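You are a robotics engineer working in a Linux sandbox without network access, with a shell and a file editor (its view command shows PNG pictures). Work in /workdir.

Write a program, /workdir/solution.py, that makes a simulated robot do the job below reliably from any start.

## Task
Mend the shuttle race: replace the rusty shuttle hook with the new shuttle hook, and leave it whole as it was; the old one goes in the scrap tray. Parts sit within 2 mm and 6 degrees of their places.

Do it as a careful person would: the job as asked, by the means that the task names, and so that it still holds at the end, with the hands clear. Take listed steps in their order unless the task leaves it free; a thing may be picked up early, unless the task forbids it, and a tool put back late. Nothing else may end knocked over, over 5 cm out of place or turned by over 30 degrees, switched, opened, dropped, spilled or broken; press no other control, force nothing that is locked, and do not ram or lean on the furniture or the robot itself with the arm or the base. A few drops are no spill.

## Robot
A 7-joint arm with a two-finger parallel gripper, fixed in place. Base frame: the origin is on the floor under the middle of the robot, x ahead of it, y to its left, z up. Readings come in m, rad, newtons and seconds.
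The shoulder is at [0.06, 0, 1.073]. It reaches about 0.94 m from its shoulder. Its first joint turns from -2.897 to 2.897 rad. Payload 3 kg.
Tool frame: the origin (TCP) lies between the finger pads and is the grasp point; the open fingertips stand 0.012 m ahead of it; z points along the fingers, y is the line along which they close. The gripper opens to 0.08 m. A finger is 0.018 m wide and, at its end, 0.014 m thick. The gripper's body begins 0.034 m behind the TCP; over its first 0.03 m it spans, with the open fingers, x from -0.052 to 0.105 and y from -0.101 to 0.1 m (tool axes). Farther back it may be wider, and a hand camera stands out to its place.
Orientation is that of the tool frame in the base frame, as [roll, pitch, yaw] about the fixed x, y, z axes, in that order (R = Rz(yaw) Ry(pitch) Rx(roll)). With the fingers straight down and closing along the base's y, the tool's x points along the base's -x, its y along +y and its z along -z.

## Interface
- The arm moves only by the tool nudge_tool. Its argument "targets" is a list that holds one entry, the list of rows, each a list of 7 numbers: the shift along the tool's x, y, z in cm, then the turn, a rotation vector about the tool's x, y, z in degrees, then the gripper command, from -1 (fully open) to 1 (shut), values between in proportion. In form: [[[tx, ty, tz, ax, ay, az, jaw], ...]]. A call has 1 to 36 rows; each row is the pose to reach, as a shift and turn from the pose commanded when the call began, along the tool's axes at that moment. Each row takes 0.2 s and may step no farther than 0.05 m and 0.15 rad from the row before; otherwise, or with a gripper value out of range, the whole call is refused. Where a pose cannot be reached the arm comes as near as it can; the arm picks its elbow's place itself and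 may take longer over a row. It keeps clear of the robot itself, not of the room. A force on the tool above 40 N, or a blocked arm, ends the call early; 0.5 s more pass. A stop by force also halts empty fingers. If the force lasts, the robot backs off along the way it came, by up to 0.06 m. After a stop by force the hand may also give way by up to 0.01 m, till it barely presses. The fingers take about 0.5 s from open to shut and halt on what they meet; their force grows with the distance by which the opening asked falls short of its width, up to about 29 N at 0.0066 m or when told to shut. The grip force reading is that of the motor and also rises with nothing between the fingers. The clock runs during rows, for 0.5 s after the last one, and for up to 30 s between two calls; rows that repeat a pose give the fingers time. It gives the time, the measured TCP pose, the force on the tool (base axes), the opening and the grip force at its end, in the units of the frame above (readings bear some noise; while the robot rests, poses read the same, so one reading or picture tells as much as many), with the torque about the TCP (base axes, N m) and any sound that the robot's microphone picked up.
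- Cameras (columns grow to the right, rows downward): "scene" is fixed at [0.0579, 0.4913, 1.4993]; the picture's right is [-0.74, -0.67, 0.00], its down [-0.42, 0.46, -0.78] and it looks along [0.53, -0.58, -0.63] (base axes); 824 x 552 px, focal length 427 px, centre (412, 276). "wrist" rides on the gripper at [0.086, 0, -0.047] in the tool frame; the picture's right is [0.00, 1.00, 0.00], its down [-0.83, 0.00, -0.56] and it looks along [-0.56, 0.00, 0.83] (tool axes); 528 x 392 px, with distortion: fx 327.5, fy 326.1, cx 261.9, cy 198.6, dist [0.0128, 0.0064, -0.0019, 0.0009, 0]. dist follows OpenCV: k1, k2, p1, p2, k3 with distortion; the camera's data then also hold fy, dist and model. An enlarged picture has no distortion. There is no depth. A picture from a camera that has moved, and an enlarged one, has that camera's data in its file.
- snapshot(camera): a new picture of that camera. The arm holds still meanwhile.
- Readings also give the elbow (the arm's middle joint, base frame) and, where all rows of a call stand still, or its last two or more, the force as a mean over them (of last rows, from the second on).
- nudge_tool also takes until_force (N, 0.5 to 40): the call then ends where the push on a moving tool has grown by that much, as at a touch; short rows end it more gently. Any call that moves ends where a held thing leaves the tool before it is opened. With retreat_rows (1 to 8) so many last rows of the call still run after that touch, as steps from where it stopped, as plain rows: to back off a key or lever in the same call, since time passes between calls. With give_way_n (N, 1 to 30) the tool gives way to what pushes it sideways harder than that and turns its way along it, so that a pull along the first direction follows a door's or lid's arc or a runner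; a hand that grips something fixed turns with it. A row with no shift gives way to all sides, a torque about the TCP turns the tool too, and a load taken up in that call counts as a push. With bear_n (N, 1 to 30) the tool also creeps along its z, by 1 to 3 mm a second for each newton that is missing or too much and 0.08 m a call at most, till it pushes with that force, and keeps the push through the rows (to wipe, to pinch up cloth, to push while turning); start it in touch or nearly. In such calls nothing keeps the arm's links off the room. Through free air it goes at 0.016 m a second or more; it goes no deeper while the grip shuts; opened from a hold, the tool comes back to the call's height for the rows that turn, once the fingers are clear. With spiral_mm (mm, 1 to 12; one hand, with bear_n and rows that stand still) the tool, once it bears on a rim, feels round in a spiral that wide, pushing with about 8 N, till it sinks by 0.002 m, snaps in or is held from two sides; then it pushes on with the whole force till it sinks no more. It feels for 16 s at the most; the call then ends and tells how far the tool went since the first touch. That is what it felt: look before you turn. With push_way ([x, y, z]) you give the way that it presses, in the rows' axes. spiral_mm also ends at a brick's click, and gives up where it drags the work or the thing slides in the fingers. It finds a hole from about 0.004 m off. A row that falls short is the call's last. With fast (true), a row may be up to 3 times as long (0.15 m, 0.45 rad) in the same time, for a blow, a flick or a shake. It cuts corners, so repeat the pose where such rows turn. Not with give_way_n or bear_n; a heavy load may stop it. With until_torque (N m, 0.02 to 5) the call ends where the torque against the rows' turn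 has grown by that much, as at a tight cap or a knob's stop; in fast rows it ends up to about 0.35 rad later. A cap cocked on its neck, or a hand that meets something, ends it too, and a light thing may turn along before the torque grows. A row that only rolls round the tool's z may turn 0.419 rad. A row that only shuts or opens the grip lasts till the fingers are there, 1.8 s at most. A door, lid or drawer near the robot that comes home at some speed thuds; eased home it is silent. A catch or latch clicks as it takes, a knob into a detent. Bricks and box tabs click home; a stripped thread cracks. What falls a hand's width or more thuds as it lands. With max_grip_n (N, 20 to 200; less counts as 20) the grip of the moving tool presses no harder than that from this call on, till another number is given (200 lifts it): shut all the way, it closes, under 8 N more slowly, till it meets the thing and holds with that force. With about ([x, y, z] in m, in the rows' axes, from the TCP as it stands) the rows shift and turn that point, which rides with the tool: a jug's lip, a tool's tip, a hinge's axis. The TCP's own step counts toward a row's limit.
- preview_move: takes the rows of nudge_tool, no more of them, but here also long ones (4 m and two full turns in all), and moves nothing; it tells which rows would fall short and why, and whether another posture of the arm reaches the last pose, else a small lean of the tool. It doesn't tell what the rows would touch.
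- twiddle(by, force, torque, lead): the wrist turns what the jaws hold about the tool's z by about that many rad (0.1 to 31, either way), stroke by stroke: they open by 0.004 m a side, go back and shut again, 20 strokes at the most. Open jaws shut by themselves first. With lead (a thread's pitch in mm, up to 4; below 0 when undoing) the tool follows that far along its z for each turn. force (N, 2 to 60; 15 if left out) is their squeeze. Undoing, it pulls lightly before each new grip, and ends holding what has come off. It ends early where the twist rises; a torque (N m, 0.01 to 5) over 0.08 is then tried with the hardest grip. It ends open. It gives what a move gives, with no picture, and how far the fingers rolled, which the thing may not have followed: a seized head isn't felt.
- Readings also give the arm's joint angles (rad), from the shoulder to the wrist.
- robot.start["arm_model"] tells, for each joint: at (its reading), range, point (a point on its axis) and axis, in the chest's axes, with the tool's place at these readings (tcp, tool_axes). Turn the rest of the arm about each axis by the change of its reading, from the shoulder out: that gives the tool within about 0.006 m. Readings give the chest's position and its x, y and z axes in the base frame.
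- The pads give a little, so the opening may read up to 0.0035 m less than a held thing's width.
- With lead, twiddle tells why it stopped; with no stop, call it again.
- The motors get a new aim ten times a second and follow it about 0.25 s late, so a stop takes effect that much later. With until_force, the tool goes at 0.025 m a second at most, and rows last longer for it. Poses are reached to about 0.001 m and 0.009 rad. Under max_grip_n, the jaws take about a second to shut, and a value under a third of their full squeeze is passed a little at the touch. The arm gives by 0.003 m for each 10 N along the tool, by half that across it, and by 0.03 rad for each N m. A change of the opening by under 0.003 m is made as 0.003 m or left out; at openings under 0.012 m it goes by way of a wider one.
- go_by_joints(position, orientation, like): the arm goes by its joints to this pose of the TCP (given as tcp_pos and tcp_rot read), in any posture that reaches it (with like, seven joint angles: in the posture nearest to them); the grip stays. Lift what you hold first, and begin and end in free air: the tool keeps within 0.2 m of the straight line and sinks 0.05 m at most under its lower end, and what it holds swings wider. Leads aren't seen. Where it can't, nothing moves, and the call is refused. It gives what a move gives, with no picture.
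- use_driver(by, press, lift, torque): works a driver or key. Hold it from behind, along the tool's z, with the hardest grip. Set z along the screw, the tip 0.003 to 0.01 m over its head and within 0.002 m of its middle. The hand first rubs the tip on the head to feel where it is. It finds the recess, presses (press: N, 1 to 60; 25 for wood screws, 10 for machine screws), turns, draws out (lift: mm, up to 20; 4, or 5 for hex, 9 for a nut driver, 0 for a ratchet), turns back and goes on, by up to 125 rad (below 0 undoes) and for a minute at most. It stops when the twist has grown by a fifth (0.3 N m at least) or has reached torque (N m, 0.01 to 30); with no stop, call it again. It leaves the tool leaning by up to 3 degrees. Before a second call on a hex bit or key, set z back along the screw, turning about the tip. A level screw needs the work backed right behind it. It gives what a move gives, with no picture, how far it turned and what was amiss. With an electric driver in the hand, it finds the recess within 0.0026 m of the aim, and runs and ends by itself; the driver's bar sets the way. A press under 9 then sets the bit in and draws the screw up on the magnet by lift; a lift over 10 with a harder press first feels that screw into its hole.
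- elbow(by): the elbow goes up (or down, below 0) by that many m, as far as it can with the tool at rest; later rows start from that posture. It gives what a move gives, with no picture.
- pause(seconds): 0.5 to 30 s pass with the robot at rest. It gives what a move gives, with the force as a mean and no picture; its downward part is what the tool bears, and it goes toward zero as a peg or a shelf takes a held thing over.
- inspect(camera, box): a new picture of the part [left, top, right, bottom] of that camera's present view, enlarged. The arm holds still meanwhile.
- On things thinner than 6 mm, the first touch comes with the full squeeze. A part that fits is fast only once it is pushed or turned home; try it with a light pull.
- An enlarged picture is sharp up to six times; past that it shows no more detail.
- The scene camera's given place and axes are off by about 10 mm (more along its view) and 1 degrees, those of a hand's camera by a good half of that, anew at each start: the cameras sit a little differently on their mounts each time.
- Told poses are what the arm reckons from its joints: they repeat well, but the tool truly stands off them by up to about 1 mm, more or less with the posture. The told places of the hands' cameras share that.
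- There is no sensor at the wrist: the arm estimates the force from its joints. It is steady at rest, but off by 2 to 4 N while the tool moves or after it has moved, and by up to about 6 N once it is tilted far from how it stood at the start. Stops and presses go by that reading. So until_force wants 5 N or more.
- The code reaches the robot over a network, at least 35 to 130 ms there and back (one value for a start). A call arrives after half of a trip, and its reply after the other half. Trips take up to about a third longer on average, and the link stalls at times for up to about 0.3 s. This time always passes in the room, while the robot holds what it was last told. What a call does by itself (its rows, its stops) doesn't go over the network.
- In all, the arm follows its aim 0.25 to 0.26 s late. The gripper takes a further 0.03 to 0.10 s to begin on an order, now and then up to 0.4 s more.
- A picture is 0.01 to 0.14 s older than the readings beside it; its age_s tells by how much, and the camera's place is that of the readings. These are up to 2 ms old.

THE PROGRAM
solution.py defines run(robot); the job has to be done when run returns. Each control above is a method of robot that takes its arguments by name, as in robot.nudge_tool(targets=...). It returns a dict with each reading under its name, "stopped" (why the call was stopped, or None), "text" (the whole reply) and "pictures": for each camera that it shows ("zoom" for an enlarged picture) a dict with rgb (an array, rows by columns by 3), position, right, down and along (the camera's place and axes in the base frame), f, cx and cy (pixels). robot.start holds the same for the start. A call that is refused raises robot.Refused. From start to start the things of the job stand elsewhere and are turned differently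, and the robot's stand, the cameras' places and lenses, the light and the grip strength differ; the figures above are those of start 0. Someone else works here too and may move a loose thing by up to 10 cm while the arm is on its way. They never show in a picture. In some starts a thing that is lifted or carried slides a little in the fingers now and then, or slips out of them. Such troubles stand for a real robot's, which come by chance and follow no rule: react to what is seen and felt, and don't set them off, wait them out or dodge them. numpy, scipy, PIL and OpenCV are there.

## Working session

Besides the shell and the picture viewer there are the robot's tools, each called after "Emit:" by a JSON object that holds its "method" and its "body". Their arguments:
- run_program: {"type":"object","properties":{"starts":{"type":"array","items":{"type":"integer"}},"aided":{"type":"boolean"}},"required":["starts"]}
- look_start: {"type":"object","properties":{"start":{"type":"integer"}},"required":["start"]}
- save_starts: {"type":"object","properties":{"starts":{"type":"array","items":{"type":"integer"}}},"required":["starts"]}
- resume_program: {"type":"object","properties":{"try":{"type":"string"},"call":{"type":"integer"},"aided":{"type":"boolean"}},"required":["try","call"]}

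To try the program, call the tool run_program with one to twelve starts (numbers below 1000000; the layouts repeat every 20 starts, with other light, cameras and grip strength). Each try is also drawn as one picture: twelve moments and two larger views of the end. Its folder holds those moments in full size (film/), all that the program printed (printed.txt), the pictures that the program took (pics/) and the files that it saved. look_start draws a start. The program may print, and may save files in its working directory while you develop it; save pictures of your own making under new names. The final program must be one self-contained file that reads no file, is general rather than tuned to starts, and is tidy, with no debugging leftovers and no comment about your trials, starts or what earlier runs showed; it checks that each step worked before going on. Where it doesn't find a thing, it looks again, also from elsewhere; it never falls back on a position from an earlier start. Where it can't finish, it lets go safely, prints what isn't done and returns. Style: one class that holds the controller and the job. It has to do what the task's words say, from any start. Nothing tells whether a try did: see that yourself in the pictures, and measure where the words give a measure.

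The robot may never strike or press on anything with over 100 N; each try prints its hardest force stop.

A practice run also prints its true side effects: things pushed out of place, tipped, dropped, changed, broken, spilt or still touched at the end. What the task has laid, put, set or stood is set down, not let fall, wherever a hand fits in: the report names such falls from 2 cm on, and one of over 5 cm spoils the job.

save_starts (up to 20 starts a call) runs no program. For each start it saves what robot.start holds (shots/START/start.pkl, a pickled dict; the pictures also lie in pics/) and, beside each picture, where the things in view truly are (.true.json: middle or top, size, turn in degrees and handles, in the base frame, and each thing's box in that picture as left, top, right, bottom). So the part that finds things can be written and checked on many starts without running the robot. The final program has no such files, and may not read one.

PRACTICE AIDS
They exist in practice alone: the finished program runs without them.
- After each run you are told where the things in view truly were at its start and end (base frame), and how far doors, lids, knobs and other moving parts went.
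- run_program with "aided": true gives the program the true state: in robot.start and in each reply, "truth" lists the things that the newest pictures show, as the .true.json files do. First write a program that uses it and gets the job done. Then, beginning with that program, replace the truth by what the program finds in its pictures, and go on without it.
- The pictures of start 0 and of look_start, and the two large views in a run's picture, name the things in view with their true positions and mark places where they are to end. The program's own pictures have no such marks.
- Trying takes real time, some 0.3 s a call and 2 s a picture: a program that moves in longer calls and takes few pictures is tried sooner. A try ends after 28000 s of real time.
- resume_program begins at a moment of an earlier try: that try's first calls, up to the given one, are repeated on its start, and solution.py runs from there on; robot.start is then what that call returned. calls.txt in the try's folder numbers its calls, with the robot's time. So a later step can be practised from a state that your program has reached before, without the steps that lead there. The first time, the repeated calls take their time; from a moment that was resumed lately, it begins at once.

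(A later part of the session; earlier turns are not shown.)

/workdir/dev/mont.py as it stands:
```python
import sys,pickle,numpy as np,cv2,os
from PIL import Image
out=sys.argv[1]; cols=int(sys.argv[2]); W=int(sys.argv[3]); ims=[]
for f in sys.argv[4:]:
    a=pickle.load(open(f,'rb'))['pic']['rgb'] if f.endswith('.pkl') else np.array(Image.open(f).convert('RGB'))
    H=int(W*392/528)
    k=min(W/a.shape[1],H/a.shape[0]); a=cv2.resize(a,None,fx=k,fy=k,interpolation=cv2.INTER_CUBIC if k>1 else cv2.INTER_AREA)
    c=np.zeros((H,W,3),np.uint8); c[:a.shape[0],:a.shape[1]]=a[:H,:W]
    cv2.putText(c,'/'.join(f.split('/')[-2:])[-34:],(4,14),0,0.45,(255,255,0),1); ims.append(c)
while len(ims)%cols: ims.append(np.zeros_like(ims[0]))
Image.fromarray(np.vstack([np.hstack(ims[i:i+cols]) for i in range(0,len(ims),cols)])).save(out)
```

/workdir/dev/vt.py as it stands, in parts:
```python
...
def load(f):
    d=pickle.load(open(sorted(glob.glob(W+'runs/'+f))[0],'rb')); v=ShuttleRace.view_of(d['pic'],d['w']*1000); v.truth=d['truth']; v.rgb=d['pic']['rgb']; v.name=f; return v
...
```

View /workdir/runs/018_start11/film.png

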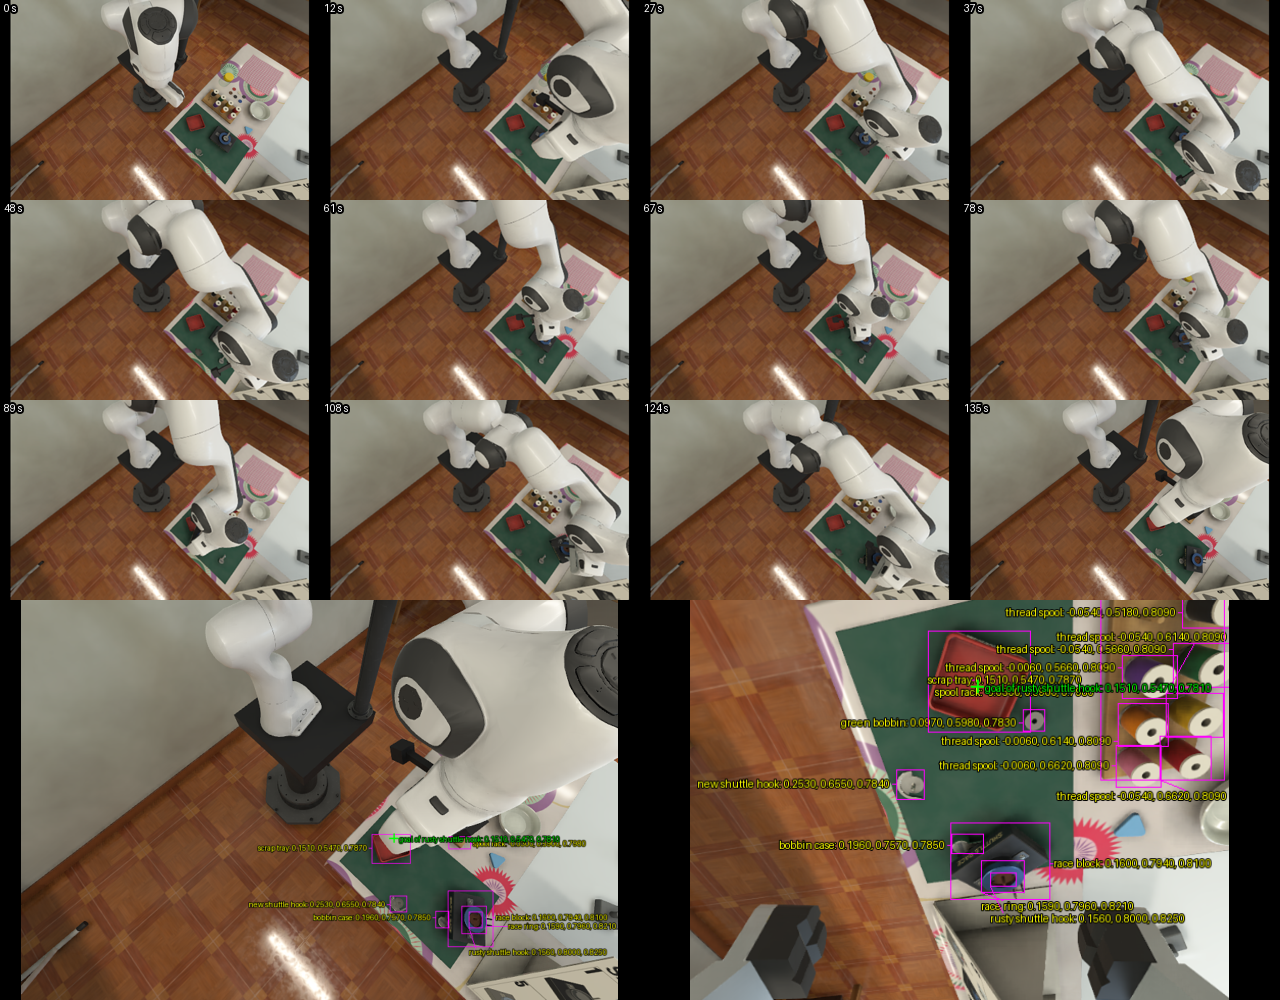

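```bash
cd /workdir; cat dev/e4.py | head -40; ls runs/006_start11/solution.py; sed -n '/^def run/,$p' runs/006_start11/solution.py; grep -n "" runs/006_start11/printed.txt | sed -n 14,40p | cut -c1-190
```

```text
def run(robot):
    s=Dev(robot)
    B=np.array([0.1183,0.7005,0.818]); psi=np.radians(93)
    a=psi-np.pi/2; R=down(a)
    P=lambda z,X=B:np.array([X[0],X[1],z])
    def szoom(tag,X,half):
        p=robot.start_scene if False else SC
        c=np.array(X)-p['position']; z=c@p['along']; u=p['cx']+p['f']*(c@p['right'])/z; v=p['cy']+p['f']*(c@p['down'])/z; h=half*p['f']/z
        r=robot.inspect(camera='scene',box=[int(u-h*1.5),int(v-h),int(u+h*1.5),int(v+h)]); s.store(tag,r['pictures']['zoom'])
    SC=robot.snapshot(camera='scene')['pictures']['scene']
    s.jaw=-1
    for da,dist,lean in ((0,0.15,0),(0,0.28,0),(0,0.16,0.45),(0,0.16,-0.4),(-90,0.15,0),(-90,0.16,0.4),(-180,0.15,0),(-180,0.26,0),(-180,0.16,-0.35)):
        aa=a+np.radians(da)
        s.turn_to(s.look_pose(B,aa,dist,lean),aa,lean); s.zoom('cal',B,0.045)
    s.turn_to(P(0.92),a)
    s.move([0.2,0.67,0.92],R)
    s.zoom('fr',s.p+s.R@[0.004,0.047,0.002],0.015); s.zoom('fl',s.p+s.R@[0.004,-0.047,0.002],0.015); s.snap('open')
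    s.grip(0.0,4); s.zoom('shut',s.p+s.R@[0.004,0,0.002],0.015)
    s.grip(0.08,3)
    for tag,X,half in (('case',[0.217,0.754,0.785],0.028),('bob',[0.211,0.61,0.785],0.018),('ring',[0.243,0.53,0.785],0.036),('hook',[0.253,0.655,0.782],0.026)):
        for da in (0,-90,-180):
            aa=a+np.radians(da); s.turn_to(s.look_pose(X,aa,0.16),aa); s.zoom(tag,X,half)
        s.turn_to(s.p+[0,0,0.02],a)
    for tag,X,zg,w in (('case',[0.2255,0.7546],0.796,0.04),('ring',[0.2434,0.53],0.7905,0.08),('bob',[0.2105,0.61],0.796,0.036)):
        s.grip(w,3); s.move(P(0.85,X),R); s.move(P(zg,X),R,step=0.01); s.grip(0,4); s.move(P(0.92,X),R)
        Q=np.array([0.2,0.55,1.05]); s.move(Q,R); s.move(Q,R@Rot.from_rotvec([0,1.45,0]).as_matrix()); szoom('under_'+tag,s.p,0.045)
        s.move(Q,R); s.move(P(0.92,X),R); s.move(P(zg+0.01,X),R); s.move(P(zg-0.005,X),R,step=0.002,until_force=6); s.grip(w,3); s.move(P(0.88,X),R)
runs/006_start11/solution.py
def run(robot):
    s=Dev(robot)
    B=np.array([0.1183,0.7005,0.82]); psi=np.radians(93)
    a=psi-np.pi/2; R=down(a)
    P=lambda z,X=B:np.array([X[0],X[1],z])
    def go(p,**k):
        s.move(p,R,**k)
    def views(tag,X=B,half=0.035,das=(0,-90,-180)):
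        s.grip(0.08,3)
        for da in das:
            s.turn_to(s.look_pose(X,a+np.radians(da),0.15),a+np.radians(da)); s.zoom(tag,X,half)
        s.turn_to(P(0.9),a)
    p0=s.p.copy();R0=s.R.copy()
    for ax in range(3):
        out=[]
        for d in [0.03]*5+[-0.03]*8+[0.03]*3:
            row=[0.0]*6+[-1.0]; row[ax]=d
            s.take(robot.nudge_tool(targets=[[row]])); out.append(np.round(R0.T@(s.p-p0)*1000,1).tolist())
        print(ax,out)
    print(robot.preview_move(targets=[[[0,0,0,0,0,0,-1]]])['text'])
    print(robot.preview_move(targets=[[[-30,0,0,0,0,0,-1]]])['text'])
    s.grip(0.036,3); go(P(0.85)); go(P(0.834),step=0.005); s.grip(0.0,4); s.zoom('bob_grip',B,0.03)
    s.move(P(0.86),R,step=0.005); s.zoom('bob_up',s.p-[0,0,0.02],0.03); s.move(P(0.89),R)
    C=np.array([0.21,0.61,0.78]); go(P(0.89,C)); go(P(0.805,C),step=0.02)
    s.move(P(0.785,C),R,step=0.002,until_force=6); s.zoom('bob_down',C,0.03)
    s.grip(0.036,3); s.move(P(0.9,C),R)
    s.grip(0.08,3); go(P(0.9)); go(P(0.85)); go(P(0.823),step=0.005); s.grip(0.0,4); s.zoom('ring_grip',B,0.04)
    s.move(P(0.86),R,step=0.005); s.zoom('ring_up',s.p-[0,0,0.02],0.04); s.move(P(0.89),R)
    C=np.array([0.243,0.53,0.78]); go(P(0.89,C)); go(P(0.805,C),step=0.02)
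    s.move(P(0.785,C),R,step=0.002,until_force=6); s.zoom('ring_down',C,0.04)
    s.grip(0.08,3); s.move(P(0.9,C),R)
    views('rusty',half=0.03)
    s.grip(0.02,3); go(P(0.85)); go(P(0.832),step=0.005); s.grip(0.0,4); s.zoom('hook_grip',B,0.03)
    s.move(P(0.86),R,step=0.005); s.zoom('hook_up',s.p-[0,0,0.02],0.03); s.move(P(0.89),R)
    C=np.array([0.151,0.547,0.78]); go(P(0.89,C)); go(P(0.81,C),step=0.02)
    s.move(P(0.785,C),R,step=0.002,until_force=6); s.zoom('hook_down',C,0.03)
    s.grip(0.02,3); s.move(P(0.9,C),R)
    views('cup',half=0.03)
    print(s.truth)
14:move [0.21  0.61  0.785] err mm [ 0.1  0.5 11.1] deg [ 0.21 -0.16 -0.13] F [-1.3, -1.4, 1.6] w 0.0195 q [ 1.16  0.66  0.18  1.9  -0.2   0.6  -1.73] stopped in row 8: the force on the tool
15:grip 0.036 -> 0.0364 0.1 [-0.9, -0.7, -0.4] None [0.2101 0.6105 0.796 ]
16:move [0.21 0.61 0.9 ] err mm [ 0.3 -0.8 -0.2] deg [ 0.02  0.   -0.08] F [-1.8, 0.1, -0.6] w 0.0364 q [ 1.1   0.46  0.24  1.91 -0.15  0.78 -1.77] 
17:grip 0.08 -> 0.0797 0.1 [-2.1, 0.5, -0.4] None [0.2105 0.6095 0.8999]
18:move [0.1183 0.7005 0.9   ] err mm [-0.2  0.   0.7] deg [-0.1   0.11  0.32] F [-1.3, 0.6, -0.4] w 0.0797 q [ 1.29  0.67  0.24  1.55 -0.18  0.94 -1.61] 
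19:move [0.1183 0.7005 0.85  ] err mm [-0.2 -0.3 -0.4] deg [-0.21  0.1  -0.31] F [-0.2, -1.0, -0.3] w 0.0797 q [ 1.3   0.76  0.23  1.56 -0.21  0.86 -1.58] 
20:move [0.1183 0.7005 0.823 ] err mm [ 0.6  0.8 -0.3] deg [ 0.11 -0.28  0.21] F [-0.9, -0.9, -0.2] w 0.0797 q [ 1.3   0.8   0.22  1.55 -0.23  0.81 -1.58] 
21:grip 0.0 -> 0.0573 33.1 [-0.9, -1.7, 0.0] None [0.1187 0.7006 0.8238]
22:move [0.1183 0.7005 0.86  ] err mm [-0.3  0.  -0.7] deg [ 0.03 -0.11  0.21] F [-1.6, -0.4, -1.7] w 0.0573 q [ 1.29  0.74  0.25  1.56 -0.22  0.87 -1.59] 
23:move [0.1183 0.7005 0.89  ] err mm [ 0.1 -0.2 -0.1] deg [ 0.42  0.31 -0.31] F [-0.5, 0.0, -2.3] w 0.0573 q [ 1.27  0.69  0.26  1.57 -0.2   0.91 -1.59] 
24:move [0.243 0.53  0.89 ] err mm [0.1 0.1 0.9] deg [-0.19 -0.24 -0.02] F [-1.4, 0.9, -0.9] w 0.0573 q [ 1.    0.31  0.24  2.18 -0.12  0.67 -1.87] 
25:move [0.243 0.53  0.805] err mm [ 0.4  0.3 -0.4] deg [ 0.08  0.18 -0.02] F [-2.5, -0.6, -0.5] w 0.0573 q [ 1.04  0.5   0.18  2.17 -0.18  0.49 -1.83] 
26:move [0.243 0.53  0.785] err mm [0.4 0.  4.3] deg [-0.03  0.17 -0.02] F [-1.9, -0.1, 1.1] w 0.0573 q [ 1.04  0.54  0.18  2.16 -0.19  0.46 -1.82] stopped in row 10: the force on the tool c
27:grip 0.08 -> 0.0799 0.1 [-2.8, -0.8, 0.5] None [0.2434 0.5299 0.7893]
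28:move [0.243 0.53  0.9  ] err mm [-0.8 -0.1  0.1] deg [-0.19 -0.3  -0.02] F [-0.8, -0.2, -1.3] w 0.0799 q [ 0.98  0.29  0.26  2.18 -0.13  0.69 -1.87] 
29:grip 0.08 -> 0.0799 0.1 [-1.2, 0.0, -1.2] None [0.2423 0.5301 0.8999]
30:move [0.1169 0.7004 0.8969] err mm [-0.4 -0.1  0.7] deg [-0.21  0.1   0.32] F [-1.5, -0.1, 0.2] w 0.0799 q [ 1.27  0.68  0.27  1.56 -0.21  0.94 -1.59] 
31:move [0.1182 0.7019 0.8969] err mm [0.2 0.  0. ] deg [ 0.39  0.23 -0.32] F [-0.5, -1.7, -0.6] w 0.0799 q [ 1.49  0.66 -0.    1.56  0.01  0.91 -0.13] 
32:move [0.1197 0.7006 0.8969] err mm [-0.1 -0.1 -0.4] deg [ 0.1  -0.17  0.01] F [-0.7, -1.4, -0.2] w 0.0799 q [ 1.71  0.68 -0.28  1.56  0.22  0.93  1.31] 
33:move [0.119  0.7005 0.8982] err mm [-0.1  0.3  0.8] deg [-0.28 -0.11  0.36] F [-1.4, -0.2, 0.1] w 0.0799 q [ 1.51  0.66 -0.02  1.55  0.01  0.93 -0.15] 
34:move [0.1183 0.7005 0.9   ] err mm [-0.6 -0.3 -0.3] deg [ 0.21 -0.1   0.09] F [-0.9, 0.0, -0.3] w 0.0799 q [ 1.27  0.68  0.27  1.56 -0.21  0.93 -1.59] 
35:grip 0.02 -> 0.0202 0.0 [-1.0, 0.3, -0.3] None [0.118  0.7001 0.8998]
36:move [0.1183 0.7005 0.85  ] err mm [ 0.4 -0.6 -0.5] deg [-0.11  0.28 -0.02] F [-0.9, -0.1, -0.5] w 0.0202 q [ 1.27  0.76  0.26  1.56 -0.23  0.86 -1.58] 
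37:move [0.1183 0.7005 0.832 ] err mm [-0.2  0.2  0.7] deg [ 0.21 -0.1  -0.14] F [-1.2, -0.9, 0.6] w 0.0202 q [ 1.28  0.79  0.25  1.56 -0.25  0.83 -1.57] 
38:grip 0.0 -> 0.0035 32.9 [-0.8, -0.9, 0.5] None [0.1183 0.7008 0.8327]
39:move [0.1183 0.7005 0.86  ] err mm [-0.2  0.9 -0.4] deg [-0.37 -0.25 -0.02] F [-0.4, -1.1, -1.0] w 0.0035 q [ 1.3   0.74  0.24  1.55 -0.21  0.88 -1.58] 
40:move [0.1183 0.7005 0.89  ] err mm [ 0.  -0.9 -1.2] deg [-0.1   0.17 -0.02] F [-1.2, -1.4, -1.4] w 0.0035 q [ 1.28  0.69  0.26  1.56 -0.2   0.92 -1.59] 
```

```bash
cd /workdir; python3 dev/mont.py dev/a.png 3 640 runs/018_start11/pics/0{59,67,69}_zoom.png
```

```text
Traceback (most recent call last):
  File "/workdir/dev/mont.py", line 5, in <module>
    a=pickle.load(open(f,'rb'))['pic']['rgb'] if f.endswith('.pkl') else np.array(Image.open(f).convert('RGB'))
                                                                                  ~~~~~~~~~~^^^
FileNotFoundError: [Errno 2] No such file or directory: 'runs/018_start11/pics/059_zoom.png'
```

View /workdir/dev/a.png

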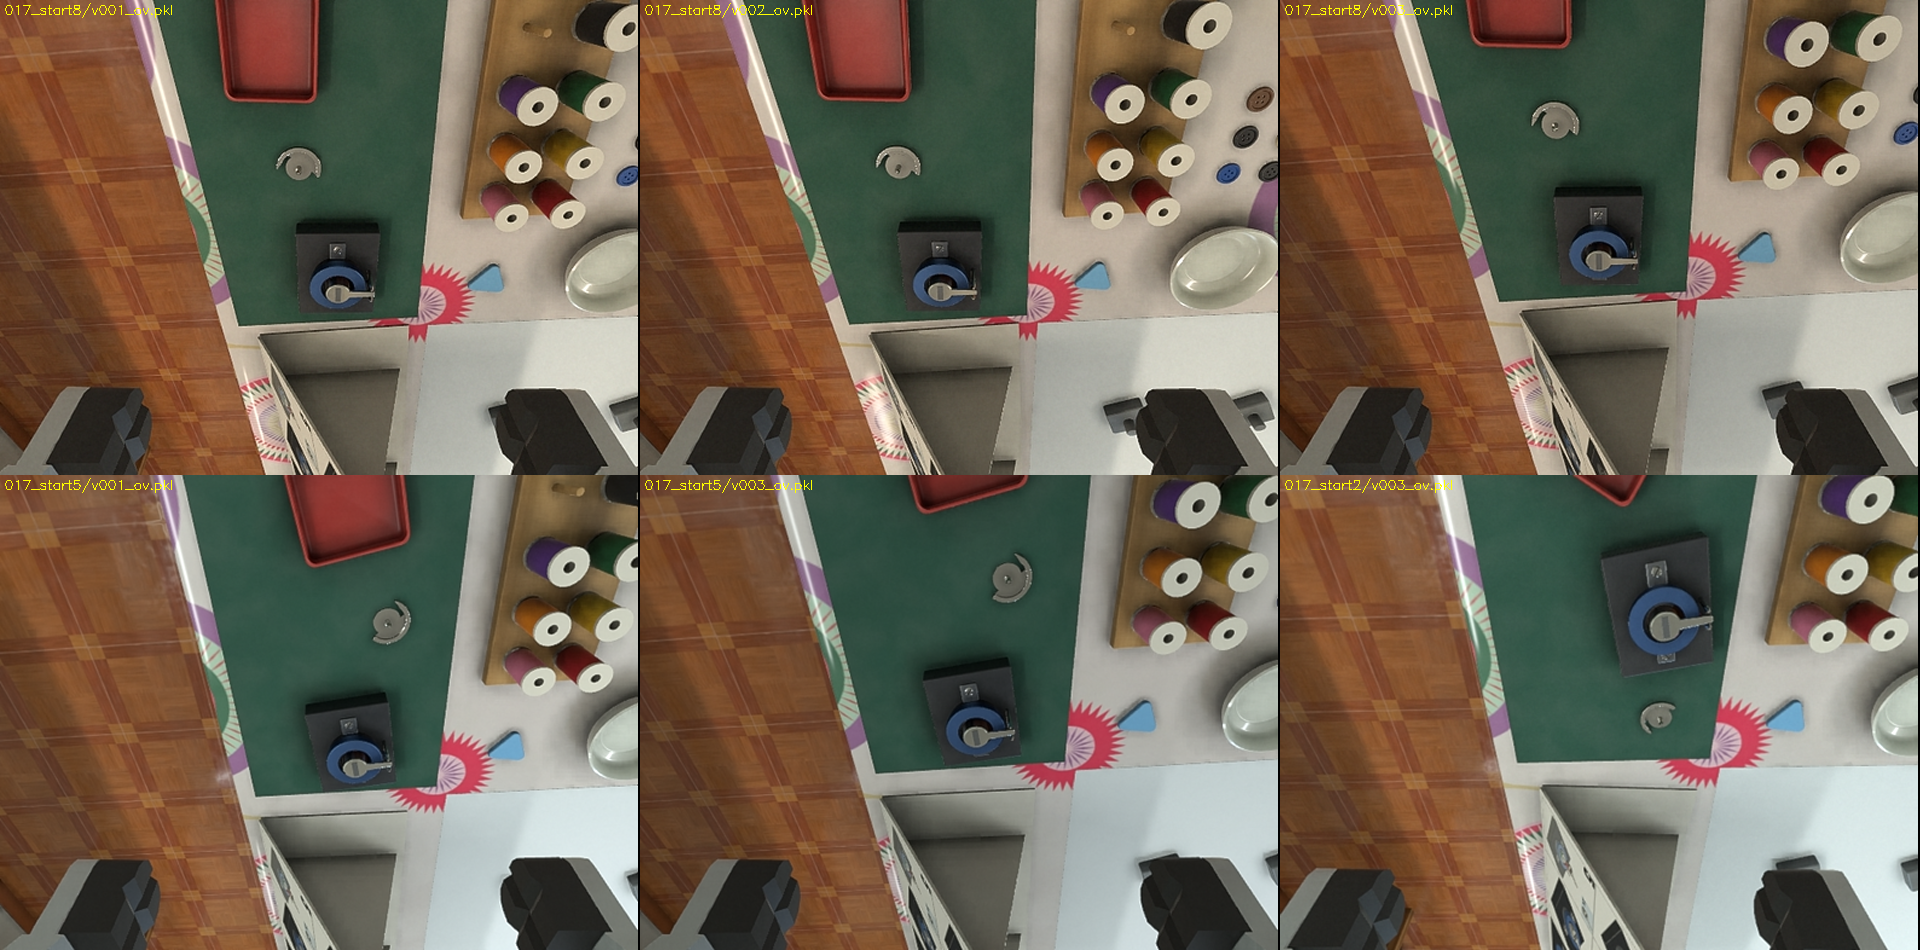

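```bash
cd /workdir; ls runs/018_start11/pics | grep png | tr '\n' ' '; echo; python3 - <<'EOF'
import pickle,glob
for f in sorted(glob.glob('runs/006_start11/v00[3456]*')+glob.glob('runs/011_start11/v00[5678]*')):
    d=pickle.load(open(f,'rb')); print(f[-28:],d['w'],[(n,d['truth'][n]['centre'],d['truth'][n]['yaw'],d['truth'][n]['tilt']) for n in ('race ring','race block') if n in d['truth']])
EOF
sed -n 58,68p runs/018_start11/calls.txt
```

```text
000_scene.png 000_wrist.png 005_zoom.png 008_zoom.png 010_zoom.png 012_zoom.png 015_zoom.png 018_zoom.png 020_zoom.png 022_zoom.png 024_zoom.png 035_zoom.png 043_zoom.png 048_zoom.png 058_zoom.png 066_zoom.png 071_zoom.png 081_zoom.png 084_zoom.png 087_zoom.png 090_zoom.png 094_zoom.png 100_zoom.png 
06_start11/v003_bob_down.pkl 0.0195 [('race ring', [0.118, 0.7, 0.816], 93.0, 0), ('race block', [0.118, 0.7, 0.804], 93.0, 0)]
6_start11/v004_ring_grip.pkl 0.0573 [('race ring', [0.118, 0.701, 0.817], 93.0, 0), ('race block', [0.118, 0.7, 0.804], 93.0, 0)]
006_start11/v005_ring_up.pkl 0.0573 [('race ring', [0.118, 0.701, 0.853], 93.0, 0), ('race block', [0.118, 0.7, 0.804], 93.0, 0)]
6_start11/v006_ring_down.pkl 0.0573 [('race ring', [0.243, 0.53, 0.782], 93.0, 0), ('race block', [0.118, 0.7, 0.804], 93.0, 0)]
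11_start11/v005_ring_mat.pkl 0.0799 [('race ring', [0.243, 0.53, 0.782], 98.0, 0), ('race block', [0.118, 0.7, 0.804], 93.0, 0)]
_start11/v006_ring_hover.pkl 0.057 [('race ring', [0.118, 0.7, 0.848], 98.0, 0), ('race block', [0.118, 0.7, 0.804], 93.0, 0)]
_start11/v007_ring_after.pkl 0.0568 [('race ring', [0.118, 0.7, 0.829], 101.0, 0), ('race block', [0.118, 0.7, 0.804], 93.0, 0)]
011_start11/v008_ring_in.pkl 0.0798 [('race ring', [0.118, 0.701, 0.817], 101.0, 0), ('race block', [0.118, 0.7, 0.804], 93.0, 0)]
58 75.3 s nudge_tool
59 75.4 s inspect
60 77.0 s nudge_tool
61 78.0 s nudge_tool
62 79.5 s nudge_tool
63 80.7 s nudge_tool
64 82.3 s nudge_tool
65 83.1 s nudge_tool
66 85.9 s nudge_tool
67 86.0 s inspect
68 89.2 s nudge_tool
```

```bash
cd /workdir; ls; ls runs; cat dev/mk.sh; cat dev/tail.py; cat src/a_head.py src/b_shapes.py
```

```text
dev
pics
runs
shots
solution.py
src
start0
002_start1
003_start9
004_start11
005_start11
006_start11
007_start11
008_start5
009_start11
010_start2
011_start11
012_start11
013_start9
014_start0
015_start5
016_start5
017_start0
017_start1
017_start2
017_start3
017_start4
017_start5
017_start6
017_start7
017_start8
017_start9
018_start11
#!/bin/bash
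cd /workdir; cat src/*.py > solution.py; for f in "$@"; do cat dev/$f.py >> solution.py; done; python3 -c "import runpy; runpy.run_path('solution.py')" && wc -l solution.py


import pickle, traceback, time as _time
np.set_printoptions(precision=2, suppress=True, linewidth=200)
def _xyz(T): return '[%.1f %.1f %.1f y%.1f t%.1f]' % (*T[:3, 3], yaw_of(T), tilt_of(T))
TRUE = {'new hook': 'new shuttle hook', 'rusty hook': 'rusty shuttle hook', 'block': 'race block', 'tray': 'scrap tray'}
class Spy:
    def __init__(s, robot):
        s.r = robot; s.start = robot.start; s.Refused = robot.Refused; s.n = 0; s.truth = {}; s.last = robot.start; s.f = open('log.txt', 'w'); s.t = 0
    def log(s, *a): print('%3d %5.1f' % (s.n, s.t), *a, file=s.f, flush=True)
    def __getattr__(s, k):
        fn = getattr(s.r, k)
        def call(**kw):
            s.n += 1; r = fn(**kw); s.last = r; s.t = r.get('time', s.t)
            t = r.get('truth')
            if t:
                if isinstance(t, dict): t = t.get('things') or sum([(v['things'] if isinstance(v, dict) else v) for v in t.values()], [])
                s.truth = {x['name']: x for x in t}
            if k == 'nudge_tool':
                rows = kw['targets'][0]
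                s.log('   nudge', len(rows), np.array(rows[-1]) * [10, 10, 10, 1, 1, 1, 1], 'feel' if 'until_force' in kw else '', '->', 1000 * np.array(r['tcp_pos']), 'F', r['force'], 'w', round(1000 * r['gripper_width'], 1), r['stopped'] or '', r.get('sound') or '')
            return r
        return call
class Dev(ShuttleRace):
    def __init__(s, robot):
        s.meta = []; ShuttleRace.__init__(s, robot); s.log = robot.log
    def look(s, pose=None, half=50.0):
        v = ShuttleRace.look(s, pose, half); v.n = s.robot.n; v.truth = s.robot.truth
        v.rec = dict(n=v.n, opening=v.opening, truth=v.truth, lens=s.lens, table=s.table, held=s.held, grip=s.grip, at=dict(s.at), seated=list(s.seated), fits=[]); s.meta.append(v.rec)
        s.log('  look', _xyz(s.tool)); return v
    def true(s, v, name):
        t = v.truth.get(TRUE.get(name, name))
        if not t: return ''
        c = 1000 * np.array(t['centre']); T = level(c[0], c[1], 1000 * t['foot_top_z'][0], t['yaw']) @ level(0, -4.2 if 'hook' in name else -12.3 if 'case' in name else 0, 0)
        return 'TRUE ' + _xyz(T)[:-5] + 't%s]' % t['tilt']
    def spot(s, v, name, about, radius, swing=180):
        p, m = ShuttleRace.spot(s, v, name, about, radius, swing); v.rec['fits'].append((name, p, m))
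        rel = 'rel ' + _xyz(inv(s.at['block']) @ p) if 'block' in s.at and norm((p - s.at['block'])[:2, 3]) < 20 else ''
        s.log(' spot', v.n, name, radius, _xyz(p), 'm %.2f' % m, rel, s.true(v, name)); return p, m
    def refine(s, *a, **k):
        r = ShuttleRace.refine(s, *a, **k); s.recent = getattr(s, 'recent', [])[-40:] + [r]; return r
    def measure_hold(s, v):
        g = s.grip; s.recent = []
        try: ShuttleRace.measure_hold(s, v)
        finally:
            m = max([r[1] for r in s.recent] or [0]); v.rec['fits'].append((s.held, v.tool @ s.grip, m))
            s.log(' hold', v.n, s.held, 'grip', s.grip[:3, 3], 'change', (s.grip - g)[:3, 3], Rotation.from_matrix(s.grip[:3, :3] @ g[:3, :3].T).as_rotvec(degrees=True), 'm %.2f' % m, _xyz(v.tool @ s.grip), s.true(v, s.held))
    def calibrate(s, a, b):
        ShuttleRace.calibrate(s, a, b); k = norm(s.lens[0, :3]); c = inv(np.diag([1 / k, 1 / k, 1, 1]) @ s.lens)
        s.log(' CAL', (c - MOUNT)[:3, 3], Rotation.from_matrix(MOUNT[:3, :3].T @ c[:3, :3]).as_rotvec(degrees=True), 'f %.2f' % (100 * k - 100), _xyz(s.at['block']), s.true(b[-1], 'block'))
    def lower(s, depth, step=2.0):
        r = ShuttleRace.lower(s, depth, step)
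        if s.held: s.log(' lower', s.held, r, 'rel', _xyz(inv(s.seat(s.held)) @ s.tool @ s.grip))
        return r
    def pick(s, name, grasp):
        s.log('PICK', name, _xyz(grasp), 'turn %.0f' % wrap(yaw_of(grasp) - yaw_of(s.at[name]) + 90), 'room %.1f reach %.1f' % (s.clearance(grasp, s.obstacles(name, s.above_race(name)), PARTS[name].gape), s.reach_margin(grasp)))
        return ShuttleRace.pick(s, name, grasp)
    def set_down(s, pose):
        t = pose @ inv(s.grip); s.log('SET', s.held, _xyz(pose), 'room %.1f reach %.1f' % (s.clearance(t, s.obstacles(s.held), PARTS[s.held].gape), s.reach_margin(t)))
        return ShuttleRace.set_down(s, pose)
    def recover(s, name):
        s.log('RECOVER', name); return ShuttleRace.recover(s, name)
    def bring(s, name, place):
        s.log('BRING', name, place); ShuttleRace.bring(s, name, place)
        pickle.dump({k: getattr(s, k) for k in ('lens', 'table', 'at', 'seated', 'mat', 'free', 'tall')}, open('state%d.pkl' % s.robot.n, 'wb'))
_print = print
def run(robot):
    spy = Spy(robot); s = Dev(spy); t0 = _time.time()
    def say(*a, **k):
        if 'file' in k: return _print(*a, **k)
        spy.log('PRINT', *a); _print(*a)
    globals()['print'] = say
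    try: s.mend()
    except Exception: spy.log(traceback.format_exc()); _print(traceback.format_exc()[-600:])
    pickle.dump(dict(meta=s.meta, mat=s.mat, free=s.free, tall=s.tall, lens=s.lens, table=s.table), open('meta.pkl', 'wb'))
    _print('calls', spy.n, 'pics', len(s.meta), 'robot s', round(spy.t), 'real s', round(_time.time() - t0))
"""Mend the shuttle race: strip it, scrap the rusty hook, fit the new one and rebuild it.

Lengths are in mm and angles in degrees. A pose is a 4 x 4 matrix. A part's own frame has
its origin on the part's axis, at its underside. An outline is an array of edge points,
each row a position and the direction of the edge there.
"""
from types import SimpleNamespace

import cv2
import numpy as np
from numpy.linalg import inv, norm
from scipy.spatial.transform import Rotation


def moved(start, change):
    """A pose shifted by change[:3] and turned about its origin by the vector change[3:]."""
    result = start.copy()
    result[:3, 3] += change[:3]
    result[:3, :3] = cv2.Rodrigues(np.radians(np.array(change[3:], float)))[0] @ start[:3, :3]
    return result


def level(x, y, z, yaw=0.0):
    return moved(np.eye(4), [x, y, z, 0, 0, yaw])


def yaw_of(pose):
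    return np.degrees(np.arctan2(pose[1, 0], pose[0, 0]))


def tilt_of(pose):
    return np.degrees(np.arccos(min(1.0, abs(pose[2, 2]))))


def wrap(angle):
    return (angle + 180) % 360 - 180


def carried(pose, points):
    return points[..., :3] @ pose[:3, :3].T + pose[:3, 3]


def polar(radius, angle, z):
    return radius * np.cos(np.radians(angle)), radius * np.sin(np.radians(angle)), z


def arc(radius, z, first=0, last=360, at=(0, 0), pitch=1.5):
    count = max(8, int(radius * np.radians(last - first) / pitch))
    t = np.radians(first + (last - first) * (np.arange(count) + 0.5) / count)
    return np.column_stack([at[0] + radius * np.cos(t), at[1] + radius * np.sin(t), z + 0 * t,
                            -np.sin(t), np.cos(t), 0 * t])


def line(a, b, pitch=1.0):
    span = np.subtract(b, a, dtype=float)
    count = max(2, int(norm(span) / pitch))
    t = (np.arange(count)[:, None] + 0.5) / count
    return np.hstack([a + t * span, np.tile(span / norm(span), (count, 1))])


def mirrored(*pieces):
    """Outline pieces together with their mirror images across x = 0."""
    half = np.vstack(pieces)
    return np.vstack([half, half * [-1, 1, 1, -1, 1, 1]])


PLATE = mirrored(line((54.7, -40, 23.5), (54.7, 40, 23.5), 4), line((28, 41.7, 23.5), (52, 41.7, 23.5), 4),
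                 line((0, -41.7, 23.5), (52, -41.7, 23.5), 4))
BLOCK = np.vstack([PLATE, mirrored(
    line((44.3, -7, 26.6), (44.3, 7, 26.6)), line((33, 7.85, 26.6), (43, 7.85, 26.6)),
    line((33, -7.85, 26.6), (43, -7.85, 26.6)), arc(3.9, 28.3, at=(37, 0), pitch=1), arc(0.9, 55.3, at=(7, 33.4)))])
CUP = arc(21.7, 41)
RING = np.vstack([arc(28, 10, pitch=3), arc(28.8, 9, pitch=3), arc(17.35, 10)])
BOBBIN = np.vstack([arc(10.2, 12, pitch=1), arc(2.9, 12, pitch=0.7)])
CASE = np.vstack([arc(11.2, 15.1, 112, 428), arc(12.25, 14, 112, 428), mirrored(
    line((3.95, 11.5, 14.7), (2.85, 35, 14.7)), line((0, 37.2, 14.7), (1.5, 37.2, 14.7)),
    line((9, -2, 15.9), (9, 2, 15.9)), line((0, 2.6, 15.9), (8, 2.6, 15.9)), line((0, -2.6, 15.9), (8, -2.6, 15.9)))])
HOOK = np.vstack([arc(20.8, 5, -10, 183), arc(16.55, 5, -10, 171, pitch=3), arc(12.35, 2.8, 142, 348, pitch=1),
                  line(polar(16.55, -12, 5), polar(20.8, -12, 5), 0.5),
                  line(polar(16.55, 172, 5), polar(20.9, 193, 5), 0.7),
                  line(polar(12.35, -6.4, 2.8), polar(16.5, -11.6, 2.8), 0.7),
                  line(polar(12.35, 134, 2.8), polar(16.5, 139, 2.8), 0.7), arc(1.1, 15)])
TRAY = mirrored(line((42.5, -30, 19), (42.5, 30, 19), 3), line((0, 37.5, 19), (35, 37.5, 19), 3),
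                line((0, -37.5, 19), (35, -37.5, 19), 3), line((39.5, -30, 19), (39.5, 30, 19), 3),
                line((0, 34.5, 19), (35, 34.5, 19), 3), line((0, -34.5, 19), (35, -34.5, 19), 3))

MOUNT = np.eye(4)
MOUNT[:3, :3] = Rotation.from_euler('xyz', [-34.2, 0, 90], degrees=True).as_matrix()
MOUNT[:3, 3] = 85.6, -0.2, -47.3
PAD = np.vstack([line((9.4, -4.4, 0), (9.4, 7.6, 0), 0.5), line((2, -6, 0), (7, -6, 0)),
                 line((2, 9.35, 0), (12, 9.35, 0))])
PAD_FACE = np.array([[0, 0, 1, 9], [1, 0, 0, 0], [0, 1, 0, 0], [0, 0, 0, 1.0]])


FINGERS_DOWN = np.diag([1.0, -1, -1, 1])
SHOULDER = np.array([60, 0, 1073.0])
HAND_BOXES = np.array([[[-22, -101, -60], [22, 101, -34]], [[-32, -102, -110], [32, 102, -55]],
                       [[-52, -17, -110], [-22, 17, -37]], [[22, -16, -100], [105, 16, -34]],
                       [[-60, -60, -260], [60, 60, -110]]], float)
BENCH_HEIGHT = 780.0
CARRY_HEIGHT = 62.0
TRAY_FLOOR = 4.0
PLATE_TOP = 24.0

# seat: height in the race; rim: height at which the part lands when it misses the seat;
# grip: height of the TCP on the part; width and gape: finger opening on it and before taking it;
# turns: hand headings, from the part's -y, that meet a flat and miss the horn; foot: its lower edge.
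PARTS = {
    'bobbin case': SimpleNamespace(
        outline=CASE, foot=arc(12.25, 0), round=False, seat=38, rim=51, grip=19, width=23.8, gape=40,
        turns=(12, -12, 36, -36, 168, -168, 144, -144)),
    'bobbin': SimpleNamespace(
        outline=BOBBIN, foot=arc(10.2, 0), round=True, seat=38, rim=51, grip=19, width=19.2, gape=36,
        turns=range(-162, 180, 36)),
    'race ring': SimpleNamespace(
        outline=RING, foot=arc(28.8, 0, pitch=3), round=True, seat=34, rim=41, grip=13.5, width=56.8, gape=74,
        turns=range(-170, 180, 20)),
    'new hook': SimpleNamespace(
        outline=HOOK, foot=np.vstack([arc(12.35, 0, 150, 340), arc(20.8, 0, -10, 183)]), round=False, seat=36,
        rim=41, grip=19, width=3.6, gape=18, turns=range(-180, 180, 10)),
}
PARTS['rusty hook'] = PARTS['new hook']
THINGS = dict(PARTS, block=SimpleNamespace(outline=BLOCK, round=False),
              tray=SimpleNamespace(outline=TRAY, round=False))
STEPS = [('bobbin case', 'mat'), ('bobbin', 'mat'), ('race ring', 'mat'), ('rusty hook', 'tray'),
         ('new hook', 'race'), ('race ring', 'race'), ('bobbin', 'race'), ('bobbin case', 'race')]
```

```bash
cd /workdir; cat src/c_vision.py src/d_map.py
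```

```text
class ShuttleRace:
    """The controller and the job. A step that goes wrong raises RuntimeError and is tried again."""

    def __init__(self, robot):
        self.robot = robot
        self.lens = inv(MOUNT)
        self.table = BENCH_HEIGHT
        self.at = {}
        self.seated = ['rusty hook', 'race ring', 'bobbin', 'bobbin case']
        self.held, self.grip = None, None
        self.mat, self.free, self.tall = None, None, np.zeros((0, 3))
        self.jaw = -1.0
        self.read(robot.start)

    # Pictures

    @staticmethod
    def view_of(picture, opening=80.0):
        camera = np.eye(4)
        axes = np.column_stack([picture['right'], picture['down'], picture['along']])
        camera[:3, :3] = Rotation.from_matrix(axes).as_matrix()
        camera[:3, 3] = 1000 * np.asarray(picture['position'])
        return SimpleNamespace(
            image=cv2.GaussianBlur(picture['rgb'].astype('f4'), (0, 0), 0.9), f=picture['f'],
            centre=np.array([picture['cx'], picture['cy']]) - 0.5, tool=camera @ inv(MOUNT), opening=opening)

    def to_camera(self, view, pose):
        return self.lens @ inv(view.tool) @ pose

    @staticmethod
    def pixels(view, to_camera, points):
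        seen = carried(to_camera, points)
        return view.centre + view.f * seen[..., :2] / np.maximum(seen[..., 2:], 1.0)

    @staticmethod
    def sample(view, pixels):
        return cv2.remap(view.image, pixels.astype('f4'), None, cv2.INTER_LINEAR,
                         borderMode=cv2.BORDER_REPLICATE)

    @staticmethod
    def inside(view, pixels, margin=3):
        return ((pixels > margin) & (pixels < np.array(view.image.shape[1::-1]) - 1 - margin)).all(-1)

    @staticmethod
    def finger_boxes(opening):
        half = opening / 2
        right = np.array([[[-9, half, -10], [9, half + 14, 9]], [[-7, half, 9], [7, half + 13, 12]],
                          [[-11, half, -40], [11, half + 26, -8]]])
        left = right.copy()
        left[:, :, 1] = -right[:, ::-1, 1]
        return np.vstack([right, left])

    def unhidden(self, view, pose, points, screens=()):
        """Which points show in the view, with neither a finger nor a screen (a box in tool axes) before them."""
        eye = inv(self.lens)[:3, 3]
        rays = carried(inv(view.tool) @ pose, points) - eye + 1e-6
        free = self.inside(view, self.pixels(view, self.to_camera(view, pose), points))
        for low, high in [*self.finger_boxes(view.opening), *screens]:
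            a, b = (low - 0.5 - eye) / rays, (high + 0.5 - eye) / rays
            free &= np.minimum(a, b).max(-1) > np.minimum(np.maximum(a, b).min(-1), 1.0)
        return free

    def edges(self, view, to_camera, outline, reach):
        """The picture's edges next to an outline, within reach mm: places, normals and weights."""
        at = self.pixels(view, to_camera, outline)
        along = self.pixels(view, to_camera, outline[:, :3] + 0.1 * outline[:, 3:]) - at
        along /= norm(along, axis=1, keepdims=True) + 1e-9
        normal = along[:, ::-1] * [-1, 1]
        span = max(2.0, reach * view.f / carried(to_camera, outline)[:, 2].mean())
        steps = np.arange(-np.ceil(span) - 1.5, np.ceil(span) + 1.6, 0.5)
        across = at[:, None] + normal[:, None] * steps[:, None]
        profile = sum(self.sample(view, across + k * along[:, None]) for k in (-1.5, 0, 1.5)) / 3
        slope = norm(profile[:, 2:] - profile[:, :-2], axis=-1)
        before, here, after, steps = slope[:, :-2], slope[:, 1:-1], slope[:, 2:], steps[2:-2]
        merit = (here >= before) * (here >= after) * here / (here + 10) * np.exp(-(steps / span) ** 2)
        best = np.arange(len(at)), merit.argmax(1)
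        bend = np.minimum(before[best] - 2 * here[best] + after[best], -1e-6)
        offset = steps[best[1]] + np.clip(0.25 * (before[best] - after[best]) / bend, -0.5, 0.5)
        weight = (merit[best] > 0) * self.inside(view, at) * here[best] ** 2 / (here[best] ** 2 + 16)
        return at + normal * offset[:, None], normal, weight, span

    def align(self, sights, spread, reaches):
        """Fit changes, of about the given spread, that lay outlines on the edges in their pictures.

        sights(change) lists (view, to_camera, outline). Gives the change and each sight's share of matched edge.
        """
        spread = np.array(spread, float)
        change = np.zeros(len(spread))
        for reach in reaches:
            found = [self.edges(*sight, reach) for sight in sights(change)]
            weight = np.concatenate([edge[2] for edge in found])
            width = np.concatenate([np.full(len(edge[2]), max(0.6, edge[3] / 4)) for edge in found])

            def misfit(trial):
                return np.concatenate([((self.pixels(*sight) - edge[0]) * edge[1]).sum(1)
                                       for sight, edge in zip(sights(trial), found)])

            error = misfit(change)
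            slope = np.column_stack([(misfit(change + 0.01 * unit) - error) / 0.01 for unit in np.eye(len(change))])
            step = 0 * change
            for _ in range(6):
                trust = weight / (1 + ((error + slope @ step) / width) ** 2) / width ** 2 / 4
                step = np.linalg.solve(slope.T * trust @ slope + np.diag(spread ** -2),
                                       -slope.T @ (trust * error) - change / spread ** 2)
            change = change + step
        matched = weight * np.exp(-(misfit(change) / 1.2) ** 2)
        ends = np.cumsum([len(edge[2]) for edge in found])[:-1]
        return change, [part.mean() for part in np.split(matched, ends)]

    def flat(self, view, pose, half, cell):
        """The view laid out on the x-y plane of a pose, and where it really shows that plane."""
        axis = np.arange(-half, half + cell / 2, cell)
        points = np.stack([*np.meshgrid(axis, axis), np.zeros((len(axis), len(axis)))], -1)
        pixels = self.pixels(view, self.to_camera(view, pose), points)
        return self.sample(view, pixels), self.inside(view, pixels), points

    def scan(self, view, outline, about, radius, yaws, count=3):
        """The poses in the plane of about, within radius of it, at which an outline fits the view best."""
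        height = np.median(outline[:, 2])
        outline = outline[abs(outline[:, 2] - height) < 4]
        plane = about @ level(0, 0, height)
        cell = max(0.4, 0.8 * norm(self.to_camera(view, plane)[:3, 3]) / view.f, radius / 150)
        size = int(norm(outline[:, :2], axis=1).max() / cell) + 2
        image, shown, points = self.flat(view, plane, radius + size * cell, cell)
        gradient = cv2.Sobel(image, -1, 1, 0) + 1j * cv2.Sobel(image, -1, 0, 1)
        field = shown * (gradient ** 2).sum(-1) / ((abs(gradient) ** 2).sum(-1) + 30 ** 2)
        field = cv2.GaussianBlur(np.dstack([field.real, field.imag]).astype('f4'), (0, 0), 0.7)
        scores = []
        for yaw in yaws:
            turned = level(0, 0, 0, yaw)
            column, row = np.rint(carried(turned, outline)[:, :2] / cell).astype(int).T + size
            double = 2 * np.arctan2(*carried(turned, outline[:, 3:])[:, 1::-1].T)
            template = np.zeros((2 * size + 1, 2 * size + 1, 2), 'f4')
            np.add.at(template, (row, column), -np.column_stack([np.cos(double), np.sin(double)]) / len(row))
            scores.append(cv2.matchTemplate(field, template, cv2.TM_CCORR))
        best, which = np.max(scores, 0), np.argmax(scores, 0)
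        points = points[size:-size, size:-size]
        poses = []
        for _ in range(count):
            peak = np.unravel_index(best.argmax(), best.shape)
            poses.append(about @ level(*points[peak], yaws[which[peak]]))
            best[norm(points - points[peak], axis=-1) < max(2.0, radius / 20)] = -1
        return poses

    def refine(self, view, outline, pose, spread, reaches=(1.5, 0.8, 0.5, 0.3, 0.3), screens=(), axes=np.eye(4)):
        """A pose fitted to one view, and its share of matched edge. The spread counts along axes."""
        shown = self.unhidden(view, pose, outline, screens)
        if shown.mean() < 0.2:
            return pose, 0.0
        start, to_camera = inv(axes) @ pose, self.to_camera(view, axes)
        change, (match,) = self.align(lambda d: [(view, to_camera @ moved(start, d), outline[shown])], spread, reaches)
        return axes @ moved(start, change), match

    @staticmethod
    def pad_outline(opening):
        return mirrored(PAD + [opening / 2, 0, 0, 0, 0, 0])

    def tall_things(self, views, table):
        """Points of whatever stands more than 30 mm over the table, by stereo between the views."""
        first = views[0]
        rows, columns = np.indices(first.image.shape[:2])
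        to_base = inv(self.to_camera(first, np.eye(4)))
        pixels = np.dstack([columns, rows])
        rays = np.dstack([(pixels - first.centre) / first.f, np.ones(rows.shape)]) @ to_base[:3, :3].T
        eye = to_base[:3, 3]
        details = [SimpleNamespace(image=view.image - cv2.GaussianBlur(view.image, (0, 0), 4)) for view in views]
        heights = np.array([-1e5, -1000, 0, 300, 500, 600, 660, 700, *(table + np.arange(-50, 200, 6.0))])
        costs = []
        for z in heights:
            points = eye + rays * ((z - eye[2]) / np.minimum(rays[..., 2:], -0.05))
            cost = 0
            for view, detail in zip(views[1:], details[1:]):
                there = self.pixels(view, self.to_camera(view, np.eye(4)), points)
                gap = abs(self.sample(detail, there) - details[0].image).mean(-1)
                cost = cost + cv2.blur(np.where(self.inside(view, there), gap, 4).astype('f4'), (7, 7))
            costs.append(cost / (len(views) - 1))
        costs = np.array(costs)
        z, best, low = heights[costs.argmin(0)], costs.min(0), costs[heights < table + 20].min(0)
        sure = (z > table + 30) & (low > 2.2 * best + 1)
        sure &= abs(z - cv2.medianBlur(z.astype('f4'), 5)) < 7
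        sure = cv2.morphologyEx(sure.astype('u1'), cv2.MORPH_OPEN, np.ones((3, 3), 'u1')) > 0
        points = (eye + rays * ((z - eye[2]) / np.minimum(rays[..., 2], -0.05))[..., None])[sure]
        cells, counts = np.unique(np.rint(points / 6), axis=0, return_counts=True)
        return 6 * cells[counts >= 4]

    @staticmethod
    def is_green(colours):
        hue, saturation, value = np.moveaxis(cv2.cvtColor(colours / np.float32(255), cv2.COLOR_RGB2HSV), -1, 0)
        return (hue > 104) & (hue < 184) & (saturation > 0.2) & (value < 0.6)
```

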